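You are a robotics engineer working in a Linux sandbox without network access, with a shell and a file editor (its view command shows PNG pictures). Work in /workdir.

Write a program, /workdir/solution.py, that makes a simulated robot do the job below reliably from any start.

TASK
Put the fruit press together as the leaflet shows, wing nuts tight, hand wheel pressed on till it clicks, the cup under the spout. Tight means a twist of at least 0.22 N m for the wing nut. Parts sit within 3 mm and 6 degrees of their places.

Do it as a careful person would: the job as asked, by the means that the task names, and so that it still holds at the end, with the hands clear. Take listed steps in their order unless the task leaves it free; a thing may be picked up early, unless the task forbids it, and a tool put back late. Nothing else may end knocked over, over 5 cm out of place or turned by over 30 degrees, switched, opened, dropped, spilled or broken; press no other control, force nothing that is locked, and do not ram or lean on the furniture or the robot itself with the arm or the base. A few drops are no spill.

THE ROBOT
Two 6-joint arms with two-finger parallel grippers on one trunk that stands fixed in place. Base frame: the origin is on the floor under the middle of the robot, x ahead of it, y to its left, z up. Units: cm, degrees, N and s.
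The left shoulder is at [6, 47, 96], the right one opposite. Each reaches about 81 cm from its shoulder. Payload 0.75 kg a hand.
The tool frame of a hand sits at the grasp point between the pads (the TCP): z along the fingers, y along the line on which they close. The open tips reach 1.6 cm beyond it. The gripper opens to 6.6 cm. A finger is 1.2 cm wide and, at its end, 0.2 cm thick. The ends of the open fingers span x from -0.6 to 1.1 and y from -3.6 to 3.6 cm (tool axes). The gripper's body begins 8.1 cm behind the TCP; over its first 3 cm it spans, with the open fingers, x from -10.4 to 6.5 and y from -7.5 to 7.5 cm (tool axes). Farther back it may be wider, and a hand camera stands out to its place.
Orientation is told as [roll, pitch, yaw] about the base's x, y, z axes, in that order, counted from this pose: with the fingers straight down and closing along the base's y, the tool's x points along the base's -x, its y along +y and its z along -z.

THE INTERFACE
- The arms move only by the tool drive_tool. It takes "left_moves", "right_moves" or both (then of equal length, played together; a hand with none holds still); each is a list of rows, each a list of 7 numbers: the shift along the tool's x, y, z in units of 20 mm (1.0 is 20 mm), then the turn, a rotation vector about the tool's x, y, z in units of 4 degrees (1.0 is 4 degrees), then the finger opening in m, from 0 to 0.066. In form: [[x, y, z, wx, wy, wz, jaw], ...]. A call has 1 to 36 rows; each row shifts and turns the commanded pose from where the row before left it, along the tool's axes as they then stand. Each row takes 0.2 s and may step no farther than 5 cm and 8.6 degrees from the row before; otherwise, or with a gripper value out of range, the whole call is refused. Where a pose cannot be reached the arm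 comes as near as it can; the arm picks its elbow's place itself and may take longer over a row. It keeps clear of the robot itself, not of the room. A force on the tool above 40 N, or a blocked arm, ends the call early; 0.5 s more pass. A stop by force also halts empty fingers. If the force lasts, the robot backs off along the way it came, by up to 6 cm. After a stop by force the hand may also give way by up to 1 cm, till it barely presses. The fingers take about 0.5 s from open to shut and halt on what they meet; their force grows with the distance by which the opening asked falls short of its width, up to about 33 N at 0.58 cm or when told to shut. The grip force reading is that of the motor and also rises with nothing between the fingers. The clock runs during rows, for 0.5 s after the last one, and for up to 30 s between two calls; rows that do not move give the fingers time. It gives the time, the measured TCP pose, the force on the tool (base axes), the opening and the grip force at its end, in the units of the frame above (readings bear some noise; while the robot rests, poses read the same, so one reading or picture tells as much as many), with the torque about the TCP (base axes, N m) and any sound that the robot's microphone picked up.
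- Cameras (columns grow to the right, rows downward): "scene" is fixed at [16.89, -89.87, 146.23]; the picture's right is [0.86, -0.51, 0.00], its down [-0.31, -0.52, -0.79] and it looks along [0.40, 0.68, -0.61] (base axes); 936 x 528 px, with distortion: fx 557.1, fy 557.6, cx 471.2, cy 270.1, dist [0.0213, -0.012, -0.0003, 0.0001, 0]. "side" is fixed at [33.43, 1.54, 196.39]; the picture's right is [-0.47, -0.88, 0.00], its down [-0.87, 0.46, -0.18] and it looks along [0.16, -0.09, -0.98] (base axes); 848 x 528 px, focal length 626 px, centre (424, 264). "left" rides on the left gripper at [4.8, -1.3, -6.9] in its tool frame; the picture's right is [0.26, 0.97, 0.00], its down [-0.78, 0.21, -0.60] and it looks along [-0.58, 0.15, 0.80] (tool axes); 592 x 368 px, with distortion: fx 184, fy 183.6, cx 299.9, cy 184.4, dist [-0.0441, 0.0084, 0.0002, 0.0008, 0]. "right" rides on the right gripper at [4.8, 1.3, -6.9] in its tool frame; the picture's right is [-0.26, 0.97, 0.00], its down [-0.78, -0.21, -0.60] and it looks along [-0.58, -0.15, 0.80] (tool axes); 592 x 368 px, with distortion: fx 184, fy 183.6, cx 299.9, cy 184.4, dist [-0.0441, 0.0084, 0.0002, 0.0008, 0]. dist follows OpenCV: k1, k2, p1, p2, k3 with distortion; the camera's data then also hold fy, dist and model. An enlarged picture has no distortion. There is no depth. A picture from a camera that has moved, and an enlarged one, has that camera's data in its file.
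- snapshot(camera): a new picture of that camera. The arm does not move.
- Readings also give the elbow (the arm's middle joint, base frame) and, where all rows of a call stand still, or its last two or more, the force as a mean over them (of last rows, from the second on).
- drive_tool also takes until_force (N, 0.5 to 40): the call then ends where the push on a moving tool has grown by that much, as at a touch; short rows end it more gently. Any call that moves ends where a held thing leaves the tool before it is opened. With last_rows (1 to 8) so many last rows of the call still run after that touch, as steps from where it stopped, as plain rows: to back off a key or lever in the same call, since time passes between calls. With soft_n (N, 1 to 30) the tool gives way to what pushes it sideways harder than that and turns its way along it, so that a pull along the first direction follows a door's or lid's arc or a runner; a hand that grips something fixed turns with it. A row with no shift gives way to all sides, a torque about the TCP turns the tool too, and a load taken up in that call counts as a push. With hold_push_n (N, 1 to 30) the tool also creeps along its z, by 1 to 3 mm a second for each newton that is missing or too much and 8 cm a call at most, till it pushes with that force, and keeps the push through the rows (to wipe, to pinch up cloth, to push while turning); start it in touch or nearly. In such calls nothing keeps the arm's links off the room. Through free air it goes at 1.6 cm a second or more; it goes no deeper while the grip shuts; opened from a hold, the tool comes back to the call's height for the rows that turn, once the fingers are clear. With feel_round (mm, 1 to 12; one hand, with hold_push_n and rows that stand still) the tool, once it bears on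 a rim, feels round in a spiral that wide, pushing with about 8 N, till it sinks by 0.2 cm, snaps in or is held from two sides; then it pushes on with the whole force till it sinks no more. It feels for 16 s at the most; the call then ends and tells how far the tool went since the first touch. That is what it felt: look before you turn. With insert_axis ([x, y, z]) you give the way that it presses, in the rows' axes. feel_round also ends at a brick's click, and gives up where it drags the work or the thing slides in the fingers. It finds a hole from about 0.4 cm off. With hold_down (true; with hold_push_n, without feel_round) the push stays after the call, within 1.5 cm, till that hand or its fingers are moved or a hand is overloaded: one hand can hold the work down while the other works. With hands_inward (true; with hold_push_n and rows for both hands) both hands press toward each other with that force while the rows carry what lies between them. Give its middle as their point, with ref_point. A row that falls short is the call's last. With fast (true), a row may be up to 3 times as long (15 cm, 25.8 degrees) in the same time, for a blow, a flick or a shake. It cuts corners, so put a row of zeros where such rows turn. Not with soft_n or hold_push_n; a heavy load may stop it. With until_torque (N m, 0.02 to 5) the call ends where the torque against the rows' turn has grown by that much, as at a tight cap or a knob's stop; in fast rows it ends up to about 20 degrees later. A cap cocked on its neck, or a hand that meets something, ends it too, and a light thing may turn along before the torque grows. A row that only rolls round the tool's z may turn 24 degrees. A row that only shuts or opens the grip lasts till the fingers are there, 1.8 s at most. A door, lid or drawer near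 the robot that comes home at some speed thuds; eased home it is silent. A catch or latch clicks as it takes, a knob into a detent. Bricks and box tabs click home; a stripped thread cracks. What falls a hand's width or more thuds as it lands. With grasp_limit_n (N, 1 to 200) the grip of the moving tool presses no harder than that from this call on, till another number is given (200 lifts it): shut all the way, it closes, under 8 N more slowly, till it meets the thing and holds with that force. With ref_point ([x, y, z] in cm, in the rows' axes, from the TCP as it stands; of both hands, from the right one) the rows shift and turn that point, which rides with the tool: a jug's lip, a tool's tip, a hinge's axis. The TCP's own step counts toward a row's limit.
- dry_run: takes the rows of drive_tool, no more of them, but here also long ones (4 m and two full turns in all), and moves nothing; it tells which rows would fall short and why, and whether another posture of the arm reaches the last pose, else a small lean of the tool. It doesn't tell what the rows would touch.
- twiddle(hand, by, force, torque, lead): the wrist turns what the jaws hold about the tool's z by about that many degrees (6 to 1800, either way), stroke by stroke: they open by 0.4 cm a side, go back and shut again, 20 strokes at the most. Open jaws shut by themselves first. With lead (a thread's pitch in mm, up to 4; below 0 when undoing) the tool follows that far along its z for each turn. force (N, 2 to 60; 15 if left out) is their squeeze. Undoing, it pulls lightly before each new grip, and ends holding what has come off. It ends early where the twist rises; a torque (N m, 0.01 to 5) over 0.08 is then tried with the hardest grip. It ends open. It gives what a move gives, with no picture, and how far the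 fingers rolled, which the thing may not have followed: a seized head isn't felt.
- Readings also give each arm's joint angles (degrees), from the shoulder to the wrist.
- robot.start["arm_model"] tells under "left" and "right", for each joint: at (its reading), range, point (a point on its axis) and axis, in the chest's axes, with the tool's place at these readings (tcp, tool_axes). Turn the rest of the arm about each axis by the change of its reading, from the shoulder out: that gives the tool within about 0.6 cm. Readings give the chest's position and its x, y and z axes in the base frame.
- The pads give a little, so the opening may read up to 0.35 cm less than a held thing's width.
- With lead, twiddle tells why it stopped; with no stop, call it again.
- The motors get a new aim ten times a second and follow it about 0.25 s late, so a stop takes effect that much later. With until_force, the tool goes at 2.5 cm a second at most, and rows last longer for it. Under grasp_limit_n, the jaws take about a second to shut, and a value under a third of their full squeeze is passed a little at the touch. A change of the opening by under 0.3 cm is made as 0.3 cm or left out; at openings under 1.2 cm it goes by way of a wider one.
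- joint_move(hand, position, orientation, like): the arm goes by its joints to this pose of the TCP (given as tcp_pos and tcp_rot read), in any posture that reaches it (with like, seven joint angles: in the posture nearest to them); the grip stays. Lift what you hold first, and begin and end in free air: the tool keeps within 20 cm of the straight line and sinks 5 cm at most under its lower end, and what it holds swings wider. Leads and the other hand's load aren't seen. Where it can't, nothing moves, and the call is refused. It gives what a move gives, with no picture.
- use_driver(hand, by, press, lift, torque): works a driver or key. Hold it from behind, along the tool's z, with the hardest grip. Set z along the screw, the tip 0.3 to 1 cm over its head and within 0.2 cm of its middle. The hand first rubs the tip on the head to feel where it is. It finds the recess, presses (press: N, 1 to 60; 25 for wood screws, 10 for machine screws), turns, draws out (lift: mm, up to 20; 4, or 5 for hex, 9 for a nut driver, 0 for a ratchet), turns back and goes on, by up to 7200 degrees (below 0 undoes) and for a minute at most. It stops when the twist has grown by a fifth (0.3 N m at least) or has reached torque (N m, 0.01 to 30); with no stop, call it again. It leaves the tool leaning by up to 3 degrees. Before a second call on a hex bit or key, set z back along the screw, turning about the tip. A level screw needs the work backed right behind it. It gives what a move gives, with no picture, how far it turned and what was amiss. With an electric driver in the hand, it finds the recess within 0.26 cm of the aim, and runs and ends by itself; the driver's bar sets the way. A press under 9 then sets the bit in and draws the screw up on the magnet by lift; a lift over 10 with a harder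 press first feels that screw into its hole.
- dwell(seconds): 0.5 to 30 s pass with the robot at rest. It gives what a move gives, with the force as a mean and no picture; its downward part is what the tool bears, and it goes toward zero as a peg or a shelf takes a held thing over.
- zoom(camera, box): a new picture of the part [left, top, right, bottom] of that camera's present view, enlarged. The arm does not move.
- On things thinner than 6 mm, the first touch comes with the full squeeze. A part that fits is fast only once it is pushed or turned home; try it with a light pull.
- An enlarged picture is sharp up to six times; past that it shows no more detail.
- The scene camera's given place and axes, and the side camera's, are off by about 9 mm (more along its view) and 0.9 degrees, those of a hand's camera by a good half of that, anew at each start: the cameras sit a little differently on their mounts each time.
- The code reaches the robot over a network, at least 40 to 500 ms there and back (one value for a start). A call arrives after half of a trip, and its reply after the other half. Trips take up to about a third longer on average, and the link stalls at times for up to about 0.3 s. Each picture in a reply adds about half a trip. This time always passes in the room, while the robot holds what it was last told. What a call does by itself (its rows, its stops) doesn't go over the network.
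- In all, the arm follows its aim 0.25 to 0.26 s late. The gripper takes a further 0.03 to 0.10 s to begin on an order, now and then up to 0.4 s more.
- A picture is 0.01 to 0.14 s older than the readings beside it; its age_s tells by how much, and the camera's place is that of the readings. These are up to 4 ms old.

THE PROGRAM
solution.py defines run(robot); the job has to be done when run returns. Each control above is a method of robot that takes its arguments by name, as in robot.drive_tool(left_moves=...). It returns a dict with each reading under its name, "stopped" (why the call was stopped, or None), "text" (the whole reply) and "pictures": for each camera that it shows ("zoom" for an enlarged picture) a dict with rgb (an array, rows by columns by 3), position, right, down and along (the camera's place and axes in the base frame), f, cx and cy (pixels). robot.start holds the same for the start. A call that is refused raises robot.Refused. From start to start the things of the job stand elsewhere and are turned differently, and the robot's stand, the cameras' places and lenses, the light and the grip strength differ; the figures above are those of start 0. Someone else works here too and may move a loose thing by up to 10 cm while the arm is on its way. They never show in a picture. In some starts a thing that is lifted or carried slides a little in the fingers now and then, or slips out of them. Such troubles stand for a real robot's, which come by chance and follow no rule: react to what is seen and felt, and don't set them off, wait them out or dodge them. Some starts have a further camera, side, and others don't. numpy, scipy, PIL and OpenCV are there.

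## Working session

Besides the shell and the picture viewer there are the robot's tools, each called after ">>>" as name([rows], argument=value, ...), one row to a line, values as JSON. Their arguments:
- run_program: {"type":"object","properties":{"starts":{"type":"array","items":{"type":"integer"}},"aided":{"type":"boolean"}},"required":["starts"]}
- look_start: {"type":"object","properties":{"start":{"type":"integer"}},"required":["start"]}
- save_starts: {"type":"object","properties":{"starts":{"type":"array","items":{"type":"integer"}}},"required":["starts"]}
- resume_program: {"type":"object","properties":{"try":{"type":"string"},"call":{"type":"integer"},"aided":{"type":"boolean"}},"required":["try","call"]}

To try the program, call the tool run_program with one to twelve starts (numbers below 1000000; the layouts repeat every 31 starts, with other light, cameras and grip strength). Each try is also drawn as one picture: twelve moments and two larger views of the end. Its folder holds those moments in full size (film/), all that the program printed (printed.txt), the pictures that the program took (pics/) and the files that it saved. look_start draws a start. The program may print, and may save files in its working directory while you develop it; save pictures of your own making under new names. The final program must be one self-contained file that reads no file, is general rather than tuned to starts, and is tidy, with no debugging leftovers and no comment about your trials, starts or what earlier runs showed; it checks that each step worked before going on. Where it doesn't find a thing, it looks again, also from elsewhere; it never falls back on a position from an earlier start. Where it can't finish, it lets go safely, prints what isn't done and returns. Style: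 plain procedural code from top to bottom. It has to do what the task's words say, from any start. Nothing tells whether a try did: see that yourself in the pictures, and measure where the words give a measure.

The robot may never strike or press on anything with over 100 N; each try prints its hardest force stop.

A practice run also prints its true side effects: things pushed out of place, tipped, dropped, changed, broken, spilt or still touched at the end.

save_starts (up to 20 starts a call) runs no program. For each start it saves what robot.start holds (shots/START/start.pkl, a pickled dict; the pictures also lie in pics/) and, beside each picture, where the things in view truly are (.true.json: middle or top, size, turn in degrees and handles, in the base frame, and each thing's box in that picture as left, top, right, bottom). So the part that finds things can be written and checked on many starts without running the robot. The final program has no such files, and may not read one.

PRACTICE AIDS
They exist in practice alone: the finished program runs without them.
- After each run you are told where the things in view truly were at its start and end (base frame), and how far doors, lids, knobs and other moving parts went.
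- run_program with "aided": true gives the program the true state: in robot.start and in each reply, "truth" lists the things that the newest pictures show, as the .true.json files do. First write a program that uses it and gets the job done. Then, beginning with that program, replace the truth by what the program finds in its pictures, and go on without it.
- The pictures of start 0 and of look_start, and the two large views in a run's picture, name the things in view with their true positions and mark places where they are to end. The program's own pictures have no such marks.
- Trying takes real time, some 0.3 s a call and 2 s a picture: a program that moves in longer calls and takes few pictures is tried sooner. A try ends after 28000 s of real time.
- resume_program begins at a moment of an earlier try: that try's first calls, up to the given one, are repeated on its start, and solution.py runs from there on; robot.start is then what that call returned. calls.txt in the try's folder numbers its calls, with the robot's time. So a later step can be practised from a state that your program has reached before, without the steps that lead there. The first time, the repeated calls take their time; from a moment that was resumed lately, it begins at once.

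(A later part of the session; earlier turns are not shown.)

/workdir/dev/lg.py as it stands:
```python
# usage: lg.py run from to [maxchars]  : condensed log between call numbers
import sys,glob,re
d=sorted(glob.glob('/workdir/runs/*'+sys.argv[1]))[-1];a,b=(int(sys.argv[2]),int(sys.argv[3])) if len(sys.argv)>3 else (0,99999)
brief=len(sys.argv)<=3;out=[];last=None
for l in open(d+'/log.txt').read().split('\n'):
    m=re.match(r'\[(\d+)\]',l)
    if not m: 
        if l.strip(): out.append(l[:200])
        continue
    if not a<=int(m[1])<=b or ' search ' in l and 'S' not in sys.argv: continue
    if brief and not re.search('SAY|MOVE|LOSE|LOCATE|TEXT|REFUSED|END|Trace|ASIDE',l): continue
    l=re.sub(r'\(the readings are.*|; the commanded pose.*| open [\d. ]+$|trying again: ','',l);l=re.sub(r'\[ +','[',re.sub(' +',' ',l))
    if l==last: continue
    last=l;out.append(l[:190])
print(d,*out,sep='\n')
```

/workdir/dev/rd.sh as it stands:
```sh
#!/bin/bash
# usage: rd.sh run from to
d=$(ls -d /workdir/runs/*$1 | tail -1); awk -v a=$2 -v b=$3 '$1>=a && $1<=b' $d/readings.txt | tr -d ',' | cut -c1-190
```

```bash
cd /workdir/dev; for d in ../runs/051*; do echo $d $(tail -1 $d/log.txt) $(wc -l < $d/readings.txt) $(tail -1 $d/readings.txt | cut -d' ' -f2); done; grep CHECKPOINT ../runs/051_start73/log.txt; python lg.py 051_start73
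```

```text
../runs/051_start100 [1035] END real 2890 cpu 201 727 1783.0
../runs/051_start103 [958] END real 2922 cpu 347 667 1694.2
../runs/051_start66 [1191] END real 3614 cpu 450 880 2104.2
../runs/051_start73 [1130] END real 3718 cpu 215 868 2455.1
../runs/051_start75 [243] END real 1384 cpu 298 145 650.5
../runs/051_start76 [672] END real 3754 cpu 1659 440 1318.3
../runs/051_start77 [355] END real 1392 cpu 220 224 651.9
../runs/051_start78 [1028] END real 3006 cpu 321 723 1793.1
../runs/051_start81 [283] END real 1181 cpu 186 139 587.0
../runs/051_start83 [1229] END real 3802 cpu 312 948 2419.2
../runs/051_start85 [88] END real 683 cpu 135 30 194.0
[48] == CHECKPOINT 1 survey real 442 cpu 76 mem 339
[81] == CHECKPOINT 2 install real 534 cpu 79 mem 339
[81] == CHECKPOINT 3 pocket_order real 596 cpu 94 mem 339
[123] == CHECKPOINT 4 install real 726 cpu 101 mem 339
[157] == CHECKPOINT 5 install real 841 cpu 117 mem 339
[194] == CHECKPOINT 6 install real 954 cpu 128 mem 339
[227] == CHECKPOINT 7 install real 1031 cpu 133 mem 339
[266] == CHECKPOINT 8 install real 1121 cpu 140 mem 339
[306] == CHECKPOINT 9 install real 1226 cpu 146 mem 339
[342] == CHECKPOINT 10 install real 1312 cpu 151 mem 339
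[377] == CHECKPOINT 11 install real 1402 cpu 156 mem 339
[417] == CHECKPOINT 12 install real 1493 cpu 161 mem 339
[476] == CHECKPOINT 13 install real 1644 cpu 166 mem 339
[519] == CHECKPOINT 14 install real 1776 cpu 179 mem 339
[554] == CHECKPOINT 15 install real 1870 cpu 182 mem 339
[603] == CHECKPOINT 16 install real 2004 cpu 185 mem 339
[642] == CHECKPOINT 17 install real 2106 cpu 188 mem 339
[684] == CHECKPOINT 18 install real 2225 cpu 193 mem 339
[813] == CHECKPOINT 19 tighten real 2703 cpu 196 mem 339
[854] == CHECKPOINT 20 install real 2804 cpu 200 mem 339
[983] == CHECKPOINT 21 tighten real 3260 cpu 203 mem 339
[1033] == CHECKPOINT 22 install real 3441 cpu 206 mem 339
[1127] == CHECKPOINT 23 install real 3707 cpu 215 mem 339
/workdir/runs/051_start73
[50] MOVE strainer left 33 cost 1.2 [32.6 50.63] direct idx 29
[83] MOVE stave left 33w^ cost 2.5 [41.02 40.17] direct idx 1
[125] MOVE stave left 12^ cost 4.4 [40.68 29.77] direct idx 13
[159] MOVE stave left 12 cost 2.8 [40.85 34.97] direct idx 1
[196] MOVE stave right 12 cost 2.6 [33.93 -18.34] direct idx 0
[232] MOVE stave right 50^ cost 2.6 [34.09 -23.54] direct idx 1
[268] MOVE stave right 42^ cost 2.3 [34.24 -28.74] direct idx 0
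[308] MOVE stave left 12^ cost 0.9 [40.51 24.57] direct idx 1
[344] MOVE stave right 0 cost 1.3 [34.4 -33.93] direct idx 0
[382] MOVE stave left 0 cost 0.7 [40.34 19.38] direct idx 1
[419] MOVE stave right 0 cost 2.6 [34.56 -39.13] direct idx 1
[481] MOVE hoop right 0 cost 5.5 [49.35 -24.68] direct idx 9
[521] MOVE sleeve left 12 cost 0.9 [51.46 46.57] direct idx 26
[556] MOVE sleeve right 24 cost 2.1 [51.67 -9.15] direct idx 4
[605] MOVE yoke left 42 cost 1.9 [55.36 31.09] direct idx 1
[644] MOVE nut left 100w cost 5.4 [28.11 18.14] direct idx 4
[769] TEXT drive_tool stopped in row 1 (left hand): the held thing left the tool
[815] MOVE nut right 80w cost 3.6 [25.56 -28.57] direct idx 10
[830] TEXT drive_tool stopped in row 1 (right hand): the force on the tool passed its limit at 40 N 
[869] TEXT drive_tool stopped in row 1 (right hand): the held thing left the tool
[985] MOVE wheel left 33 cost 1.9 [26.71 -7.79] direct idx 2
[1025] TEXT drive_tool None heard: snap
[1035] MOVE cup left 33w cost 5.6 [36.87 8.96] direct idx 3
[1071] SAY the cup sits askew
[1073] MOVE cup right 24w cost 2.5 [32.94 0.43] direct idx 1
[1130] END real 3718 cpu 215
```

```bash
cd /workdir/dev; ./rd.sh 051_start66 1078 1092; grep swings ../runs/051_start{66,73,83}/log.txt | awk '{n=NF; printf "%s ...", $1; for(i=n-22;i<=n;i++) printf " %s",$i; print ""}'; python lg.py 051_start85
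```

```text
1078 1933.1 swing<tighten<fasten<run r [51.8 -20.42 94.65] [-67.8 -85.6 44.7] F [-7.8 -8.5 2.4] [0.03 0.11 0.17] 1.05 
1079 1934.2 set_jaws<tighten<fasten<run<main r [51.56 -20.05 95.15] [-72.6 -86.5 49.4] F [-7.2 -2.4 4.9] [0.21 0.28 0.44] 5.13 
1080 1938.7 swing<tighten<fasten<run r [51.27 -19.66 95.12] [-89.2 -85.4 -175.5] F [-5.8 -0.3 0.7] [-0.01 -0.1 -0.1] 5.24 
1081 1941.6 shut<tighten<fasten<run<main r [51.23 -19.65 95.13] [-87.6 -85.6 -176.6] F [-5.7 -0.9 2.5] [0.02 0.05 -0.13] 3.09 
1082 1943.6 swing<tighten<fasten<run r [51.29 -19.32 94.95] [-81.1 -85.7 156.3] F [7.9 5.9 -3.2] [0.08 -0.07 0.13] 1.5 
1083 1945.2 swing<tighten<fasten<run r [51.65 -19.49 94.81] [-73.9 -85.7 129.0] F [13.5 6.0 -4.6] [-0.01 -0.23 0.13] 1.09 
1084 1946.8 swing<tighten<fasten<run r [51.74 -19.71 94.67] [-66.4 -85.8 102.3] F [6.4 2.8 -0.5] [-0.03 -0.13 0.08] 1.05 
1085 1948.5 swing<tighten<fasten<run r [51.76 -19.91 94.56] [-65.7 -85.8 81.9] F [-5.2 -3.9 1.6] [-0.02 -0.2 0.08] 1.05 
1086 1950.0 swing<tighten<fasten<run r [51.79 -20.13 94.51] [-63.2 -85.8 59.9] F [-6.2 -5.9 2.6] [-0.06 0.2 0.14] 1.05 
1087 1951.6 swing<tighten<fasten<run r [51.74 -20.36 94.51] [-64.3 -85.5 41.5] F [-11.0 -15.2 5.7] [0.37 1.3 2.76] 1.05 
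1088 1952.5 set_jaws<tighten<fasten<run<main r [51.11 -20.96 94.74] [-63.5 -86.0 39.1] F [0.5 -0.7 0.9] [0.05 -0.1 -0.25] 2.65 stopped in row 2 (right hand): the force on the tool passed its
1089 1955.0 glide<run_back<tighten<fasten<run r [47.35 -19.27 94.47] [-66.3 -85.7 41.4] F [4.0 4.1 -4.2] [-0.03 0.05 0.15] 5.24 
1090 1956.0 rest<run_back<tighten<fasten<run r [47.41 -19.32 94.5] [-66.5 -85.8 41.5] F [-3.6 -2.8 1.0] [0.01 -0.01 -0.09] 5.24 
../runs/051_start66/log.txt:[932] ... 197:-0.08o 176:0.18/1.05 154:0.09/1.05 133:0.07/1.05 112:0.13/1.05 90:0.14/1.05 69:0.28/1.05 197:-0.11o 176:0.16/1.05 154:0.10/1.05 133:0.08/1.05 112:0.15/1.05 90:0.12/1.05 69:0.23/1.05 197:-0.11o 176:0.53/2.31 154:0.47/2.92 133:0.29/3.09 112:0.10/2.96 90:-0.22/2.38 69:-0.47/1.29 197:-0.06o 176:0.81/2.14
../runs/051_start66/log.txt:[1093] ... 177:0.14/1.02 157:0.23/1.02 277:-0.12o 257:0.06/1.43 237:0.13/1.09 217:0.09/1.05 197:0.13/1.05 177:0.10/1.05 157:0.20/1.05 277:-0.12o 257:0.09/1.36 237:0.10/1.09 217:0.08/1.05 197:0.09/1.05 177:0.15/1.05 157:0.17/1.05 277:-0.10o 257:0.13/1.50 237:0.13/1.09 217:0.08/1.05 197:0.08/1.05 177:0.14/1.05 157:2.76/1.05
../runs/051_start73/log.txt:[813] ... 201:-0.10o 179:0.12/0.06 157:0.11/0.09 136:0.01/0.00 114:0.11/0.00 92:0.17/0.00 71:0.13/0.00 201:-0.13o 179:0.12/0.29 157:0.10/0.29 136:0.11/0.26 114:0.15/0.29 92:0.16/0.29 71:0.18/0.29 201:-0.09o 179:0.14/1.07 157:0.11/1.04 136:0.08/1.04 114:0.13/1.04 92:0.17/1.04 71:0.18/1.04 201:-0.09o 179:0.62/1.94
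../runs/051_start73/log.txt:[983] ... 271:0.14/1.07 252:0.12/1.07 233:0.13/1.07 214:0.07/1.07 195:0.11/1.07 176:0.14/1.07 158:0.26/1.07 290:-0.09o 271:0.20/1.07 252:0.14/1.07 233:0.12/1.07 214:0.07/1.07 195:0.14/1.07 176:0.16/1.07 158:0.16/1.07 290:-0.13o 271:0.14/1.07 252:0.12/1.07 233:0.10/1.07 214:0.08/1.07 195:0.11/1.07 176:0.15/1.07 158:1.59/1.04
../runs/051_start83/log.txt:[899] ... 63:0.14/0.00 195:-0.07o 177:0.25/0.34 158:0.29/0.34 139:0.20/0.34 120:0.09/0.34 101:0.05/0.29 82:0.11/0.29 63:0.10/0.25 195:-0.06o 177:0.31/1.07 158:0.21/1.07 139:0.12/1.07 120:0.03/1.07 101:0.08/1.06 82:0.10/1.06 63:0.10/1.06 195:-0.08o 177:0.16/1.07 158:0.17/1.07 139:0.11/1.07 120:0.39/1.16 101:0.73/1.40
../runs/051_start83/log.txt:[1107] ... 179:0.15/1.06 159:0.13/1.06 281:-0.10o 261:0.14/3.04 240:0.09/3.04 220:0.09/2.95 200:0.04/1.31 179:0.11/1.06 159:0.17/1.06 281:-0.08o 261:0.15/3.04 240:0.13/2.85 220:0.25/1.25 200:0.09/1.07 179:0.13/1.07 159:0.16/1.07 281:-0.10o 261:0.15/3.06 240:0.16/3.04 220:0.04/3.02 200:0.06/3.00 179:0.39/1.71 159:0.62/1.76
/workdir/runs/051_start85
[48] MOVE strainer left 42 cost 2.2 [65.02 31.92] direct idx 29
[53] LOSE strainer [65.02 31.93 73.99]
[53] SAY the strainer is not where it was
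[59] LOCATE strainer True [74.33 30.32 74. ]
[59] MOVE strainer left 42 cost 1.6 [74.33 30.32] direct idx 29
[73] TEXT drive_tool stopped in row 6 (left hand): the held thing left the tool
[73] LOSE strainer [72.8 31.34 92.36]
[73] SAY the strainer slipped out of the fingers
[78] LOCATE strainer True [79.13 30.24 73.99]
[78] SAY no arm can bring the strainer to its place
[80] SAY no arm can bring the strainer to its place
[82] SAY no arm can bring the strainer to its place
[84] SAY no arm can bring the strainer to its place
[86] SAY no arm can bring the strainer to its place
[86] SAY giving up: the strainer could not be put in its place; not done: the strainer, the staves, the hoop, the left sleeve, the right sleeve, the yoke, the left wing nut, the right wing n
[88] END real 683 cpu 135
```

```bash
cd /workdir/dev; python lg.py 051_start73 1033 1130; ./rd.sh 051_start73 1052 1071; python lg.py 051_start83 1130 1229 | grep -v "nut pose"
```

```text
/workdir/runs/051_start73
[1033] inspect wheel [0.04 -0.04 25.04] lean 0.2 
[1033] == CHECKPOINT 22 install real 3441 cpu 206 mem 339
[1035] MOVE cup left 33w cost 5.6 [36.87 8.96] direct idx 3
[1046] held 5.19 [0.01 -0.03 0.01 -0.13 0.25 0.02]
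[1052] seat look True left doubt [-0.02 -0.1 0. ] err[-0.02 -0.04 0.14] tilt 1/1
[1057] seat look True left side doubt [-0.01 -0.01 0. ] err[0.01 -0.02 0.12] tilt 0/0
[1061] peck True [-0.03 -0.07 -0.11]
[1067] inspect cup [-12.23 0.18 0.25] lean 2.4 err[0.12 -0.06 -0.01] tilt 0/2
[1071] inspect cup [-12.4 0.34 0.25] lean 0.7 err[0. 0.02 -0.01] tilt 0/1
[1071] SAY the cup sits askew
[1073] MOVE cup right 24w cost 2.5 [32.94 0.43] direct idx 1
[1085] held 5.1 [-0.07 -0.08 -0.01 0.02 -0.12 -0.2 ]
[1091] seat look True right doubt [-0.01 -0.1 0. ] err[0.02 0.02 0.13] tilt 1/1
[1095] seat look True right doubt [-0.02 0.01 0. ] err[-0.01 -0.04 0.11] tilt 1/1
[1100] peck False [0.07 0.06 -0.15]
[1104] seat look True right doubt [-0.02 0. 0. ] err[0.08 -0.01 0.1 ] tilt 1/0
[1107] seat look True left doubt [-0.02 0. 0. ] err[0.08 -0.03 0.01] tilt 1/1
[1112] peck False [0.16 0.03 -0.13]
[1117] seat look True right left doubt [-0.01 0.01 0. ] err[0.06 -0.06 0.07] tilt 1/1
[1121] peck True [0. 0.04 -0.1 ]
[1127] inspect cup [-12.16 -0.07 0.29] lean 0.3 err[0.04 0.02 0.03] tilt 0/0
[1127] == CHECKPOINT 23 install real 3707 cpu 215 mem 339
[1130] END real 3718 cpu 215
1053 2289.3 glide<deliver<carry<install<run l [31.19 -0.14 77.09] [-2.9 -31.4 52.6] F [-3.8 9.9 2.2] [-0.08 0.01 0.01] 5.19 
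1054 2292.1 run_up<settle<thread_in<deliver<carry<install l [32.49 -0.43 77.37] [-3.0 -31.6 52.5] F [-1.8 3.7 1.3] [0.0 0.06 0.02] 5.19 
1055 2293.4 rest<take_aim<thread_in<deliver<carry<install l [32.54 -0.48 77.33] [-3.2 -31.5 52.5] F [0.0 -2.3 -0.7] [-0.02 -0.03 -0.03] 5.19 
1058 2297.8 run_up<settle<thread_in<deliver<carry<install l [32.39 -0.37 77.3] [-2.6 -31.6 51.9] F [-3.6 10.3 1.7] [-0.13 0.01 0.06] 5.19 
1059 2300.6 run_up<peck<thread_in<deliver<carry l [32.64 -0.54 77.12] [-3.9 -31.0 53.3] F [-0.6 1.5 6.9] [0.26 0.19 0.08] 5.19 
1060 2303.4 run_up<peck<thread_in<deliver<carry l [32.59 -0.5 77.12] [-3.7 -31.2 53.0] F [-1.1 3.8 5.7] [0.25 0.14 0.02] 5.19 
1061 2306.2 run_up<peck<thread_in<deliver<carry l [32.45 -0.26 77.1] [-3.5 -31.3 52.8] F [-2.6 10.2 6.4] [0.1 0.07 -0.09] 5.19 
1062 2307.6 rest<let_go<deliver<carry<install l [32.37 -0.14 77.11] [-3.7 -31.3 52.8] F [5.9 -10.8 0.5] [0.12 0.1 0.01] 5.19 
1063 2309.2 set_jaws<let_go<deliver<carry<install l [32.24 0.11 76.67] [-3.3 -31.4 52.6] F [3.0 -9.2 -2.5] [0.1 0.02 -0.01] 6.61 
1064 2311.9 glide<run_back<let_go<deliver<carry<install l [30.38 -1.42 80.29] [-2.9 -31.3 52.6] F [-3.5 10.6 1.6] [-0.07 -0.1 0.0] 6.61 
1065 2313.2 rest<run_back<let_go<deliver<carry<install l [30.25 -1.0 79.59] [-2.2 -31.6 52.1] F [3.8 -10.6 -3.1] [0.05 -0.04 -0.03] 6.61 
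1068 2317.5 glide<travel<watch<inspect<sits_well l [28.95 -2.04 82.14] [-1.9 -31.5 51.9] F [-3.2 11.8 0.8] [-0.05 0.0 -0.01] 6.61 
1069 2324.3 sweep<travel<watch<inspect<sits_well l [28.36 0.15 88.46] [22.8 13.6 -140.2] F [1.6 -6.6 -2.1] [0.06 -0.06 0.08] 6.61 
1070 2325.6 rest<watch<inspect<sits_well<install l [28.38 0.17 88.45] [22.8 13.5 -140.3] F [-1.0 2.3 0.0] [0.0 0.06 -0.01] 6.61 
/workdir/runs/051_start83
[1133] seat look True scene right doubt [-0.01 -0.01 0. ] 
[1135] peck True [0.01 -0.03 -0.73]
[1137] lower True [-0.02 -0.03 -0.18] [6.0, 8.8, 5.0]
[1148] TEXT drive_tool None heard: snap
[1149] click True
[1155] inspect wheel [0.01 0.04 25.02] lean 0.2 
[1155] == CHECKPOINT 22 install real 3631 cpu 305 mem 335
[1157] MOVE cup right 24w cost 3.0 [37.78 -24.23] direct idx 0
[1168] held 5.19 [0.16 0.05 -0.06 -0.02 -0.05 0. ]
[1173] seat look True right doubt [-0.01 -0.1 -0. ] err[-0.02 0.03 0.09] tilt 1/1
[1178] seat look True right doubt [-0.02 0. 0.01] err[0.02 -0. 0.01] tilt 0/1
[1182] peck True [0.02 0.02 -0.09]
[1187] inspect cup [-12.2 -0.41 0.21] lean 0.7 err[0.18 -0.02 -0.05] tilt 0/1
[1191] inspect cup [-12.28 -0.44 0.24] lean 0.3 err[0.11 -0.05 -0.02] tilt 0/0
[1191] SAY the cup sits askew
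[1193] MOVE cup left 24w cost 4.3 [32.59 -10.18] direct idx 27
[1204] held 5.08 [0.02 0.06 0.01 -0.08 0.14 -0.08]
[1210] seat look True left doubt [0.01 0.1 -0. ] err[0.04 -0.01 0.08] tilt 1/0
[1215] seat look True scene left doubt [-0.01 0.01 0. ] err[-0.01 -0.02 0.09] tilt 0/0
[1220] peck True [-0.05 0.04 -0.13]
[1227] inspect cup [-12.2 -0.02 0.31] lean 0.5 err[-0.01 -0.01 0.05] tilt 0/0
[1227] == CHECKPOINT 23 install real 3795 cpu 311 mem 335
[1229] END real 3802 cpu 312
```

```bash
cd /workdir/dev; grep -rhi "torque" ../runs/0[0-4]*/printed.txt ../runs/0[0-4]*/log.txt 2>/dev/null | grep -i "stop\|grown" | cut -c1-220 | head -5; ls ../runs/051_start73 | head -20; sed -n 1,5p ../runs/051_start73/calls.txt | cut -c1-200; cat t_plan.py | head -50
```

```text
dict_keys(['stopped', 'text', 't', 'left_tcp_pos', 'left_tcp_rot', 'left_ft_force', 'left_ft_torque', 'left_finger_gap', 'left_finger_force', 'left_joint angles', 'left_elbow', 'right_tcp_pos', 'right_tcp_rot', 'right_ft
dict_keys(['stopped', 'text', 't', 'left_tcp_pos', 'left_tcp_rot', 'left_ft_force', 'left_mean force', 'left_ft_torque', 'left_finger_gap', 'left_finger_force', 'left_joint angles', 'left_elbow', 'right_tcp_pos', 'right_
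dict_keys(['stopped', 'text', 't', 'left_tcp_pos', 'left_tcp_rot', 'left_ft_force', 'left_mean force', 'left_ft_torque', 'left_finger_gap', 'left_finger_force', 'left_joint angles', 'left_elbow', 'right_tcp_pos', 'right_
[247] TEXT drive_tool stopped in row 3 (left hand): the torque grew by the amount asked; the commanded pose is now the measured one stopped in row 3 (left hand): the torque grew by the amount asked; the commanded pose is
bad
calls.txt
ck_1033.pkl
ck_1127.pkl
ck_123.pkl
ck_157.pkl
ck_194.pkl
ck_227.pkl
ck_266.pkl
ck_306.pkl
ck_342.pkl
ck_377.pkl
ck_417.pkl
ck_476.pkl
ck_48.pkl
ck_519.pkl
ck_554.pkl
ck_603.pkl
ck_642.pkl
ck_684.pkl
1 1.7 s joint_move
2 3.6 s joint_move
3 5.0 s joint_move
4 6.4 s joint_move
5 6.8 s snapshot
from dbg import *
L={**pickle.load(open('/workdir/dev/lay_a.pkl','rb')),**pickle.load(open('/workdir/dev/lay_b.pkl','rb'))}
K={k.name:k for k in (BASE,LEAFLET,RACK,STAVE,STRAINER,HOOP,SLEEVE,YOKE,NUT,WHEEL,CUP)}
def setup(s):
    set_up(Record(start=pickle.load(open(f'/workdir/shots/{s}/start.pkl','rb'))))
    B=[T for n,T in L[s] if n=='base'][0]
    for n,T in L[s]:
        if n=='leaflet': T=at(B[0,3]+21,B[1,3],74)
        if n=='base': T=at(*(np.round(B[:2,3]/5)*5),74)
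        world.things.append(new_thing(K[n],T,STANDING))
        if n=='base': world.base=world.things[-1]
    for a in world.arms: a.q=PARK.copy()
def install(kind,seat_for):
    out=[];t0=time.process_time()
    for i in range(4):
        target=seat_for()
        try: m=next_move(loose(kind),target)
        except Setback: out.append('NONE');m=Record(thing=loose(kind)[0],arm=None);reseat(m.thing,target.homes[0],STANDING);break
        out.append(f'{m.arm.name[0]}{gname(m.grip)}:{m.cost:.0f}');reseat(m.thing,goal_of(m,home=True),STANDING)
        if m.put.spot is target: break
    m.thing.seated=True;dt=time.process_time()-t0
    if len(out)>1 or out[0]=='NONE' or m.cost>10 or dt>15: print(kind.name[:3],'+'.join(out),f'({dt:.0f}s)'*(dt>15),end=' ',flush=True)
    return m
def tighten(arm,nut,side): print(f'sw{np.ptp(swing_range(arm,side)):.0f}' if arm else '',end=' ')
import dbg;dbg.install=install;dbg.tighten=tighten
if __name__=='__main__':
  for s in map(int,sys.argv[1:]):
    setup(s);t0=time.process_time();print(s,place(world.base)[:2,3],end=' ')
    for n,f in STEPS: f()
    print(round(time.process_time()-t0),'s',flush=True)
```

```bash
cd /workdir/dev; python lg.py 051_start100 81 330 | grep -v "misfit\|seat look" | head -90
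```

```text
/workdir/runs/051_start100
[82] peck True [-0.06 -0.16 -1.07]
[84] lower True [-0.19 0.04 -0.22] [-10.6, 9.5, 3.0]
[92] inspect strainer [0.11 -0.07 5.62] lean 2.7 err[-0.02 -0.03 0.01] tilt 0/3
[92] == CHECKPOINT 2 install real 513 cpu 83 mem 339
[92] == CHECKPOINT 3 pocket_order real 611 cpu 110 mem 339
[94] MOVE stave left 82w cost 16.4 [60.36 48.78] direct idx 1
[105] held 2.75 [0.04 0.09 -0.07 -0.41 -0.03 -0.13]
[122] peck True [0.17 -0.2 -1.62]
[124] lower True [0.15 -0.17 -0.01] [-6.9, 5.4, 5.5]
[132] inspect stave [5.29 1.71 5.51] lean 0.4 err[-0.03 0.02 -0.09] tilt 0/0
[132] == CHECKPOINT 4 install real 718 cpu 115 mem 339
[134] MOVE stave left 74w cost 12.4 [60.49 43.58] direct idx 25
[145] held 2.69 [-0.09 -0.02 0.01 0.07 -0.18 -0.35]
[163] peck False [0.01 0.05 -1.86]
[176] peck True [0.03 -0.14 -1.5 ]
[177] lower False [-0.21 -0.02 -1.51] [-7.0, 5.9, 7.2]
[192] peck True [0.04 -0.17 -1.43]
[194] lower True [-0.31 -0.02 -0.72] [-4.9, 3.5, 7.0]
[202] inspect stave [5.31 -1.72 5.55] lean 0.9 err[-0.16 -0.01 -0.05] tilt 1/1
[202] == CHECKPOINT 5 install real 889 cpu 125 mem 339
[204] MOVE stave left 74 cost 16.8 [60.62 38.38] direct idx 35
[217] held 0.88 [-0. -0.01 0.07 -0.06 0.12 -0.21]
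[234] peck False [-0.03 -0.06 -1.82]
[250] peck True [-0.1 -0.17 -1.6 ]
[251] lower False [-0.23 0.01 -1.64] [-9.2, 5.6, 7.3]
[267] peck False [0.08 0.13 -2.02]
[284] peck False [0.02 0.18 -2.01]
[301] peck False [-0.12 0.12 -1.92]
[302] SAY the stave did not go in
[302] PUT ASIDE
[319] peck True [0.26 0.05 -0.96]
[321] lower True [0.12 0.17 0.11] [-11.0, -1.3, 7.7]
[327] MOVE stave left 74 cost 16.8 [60.61 38.39] direct idx 35
```

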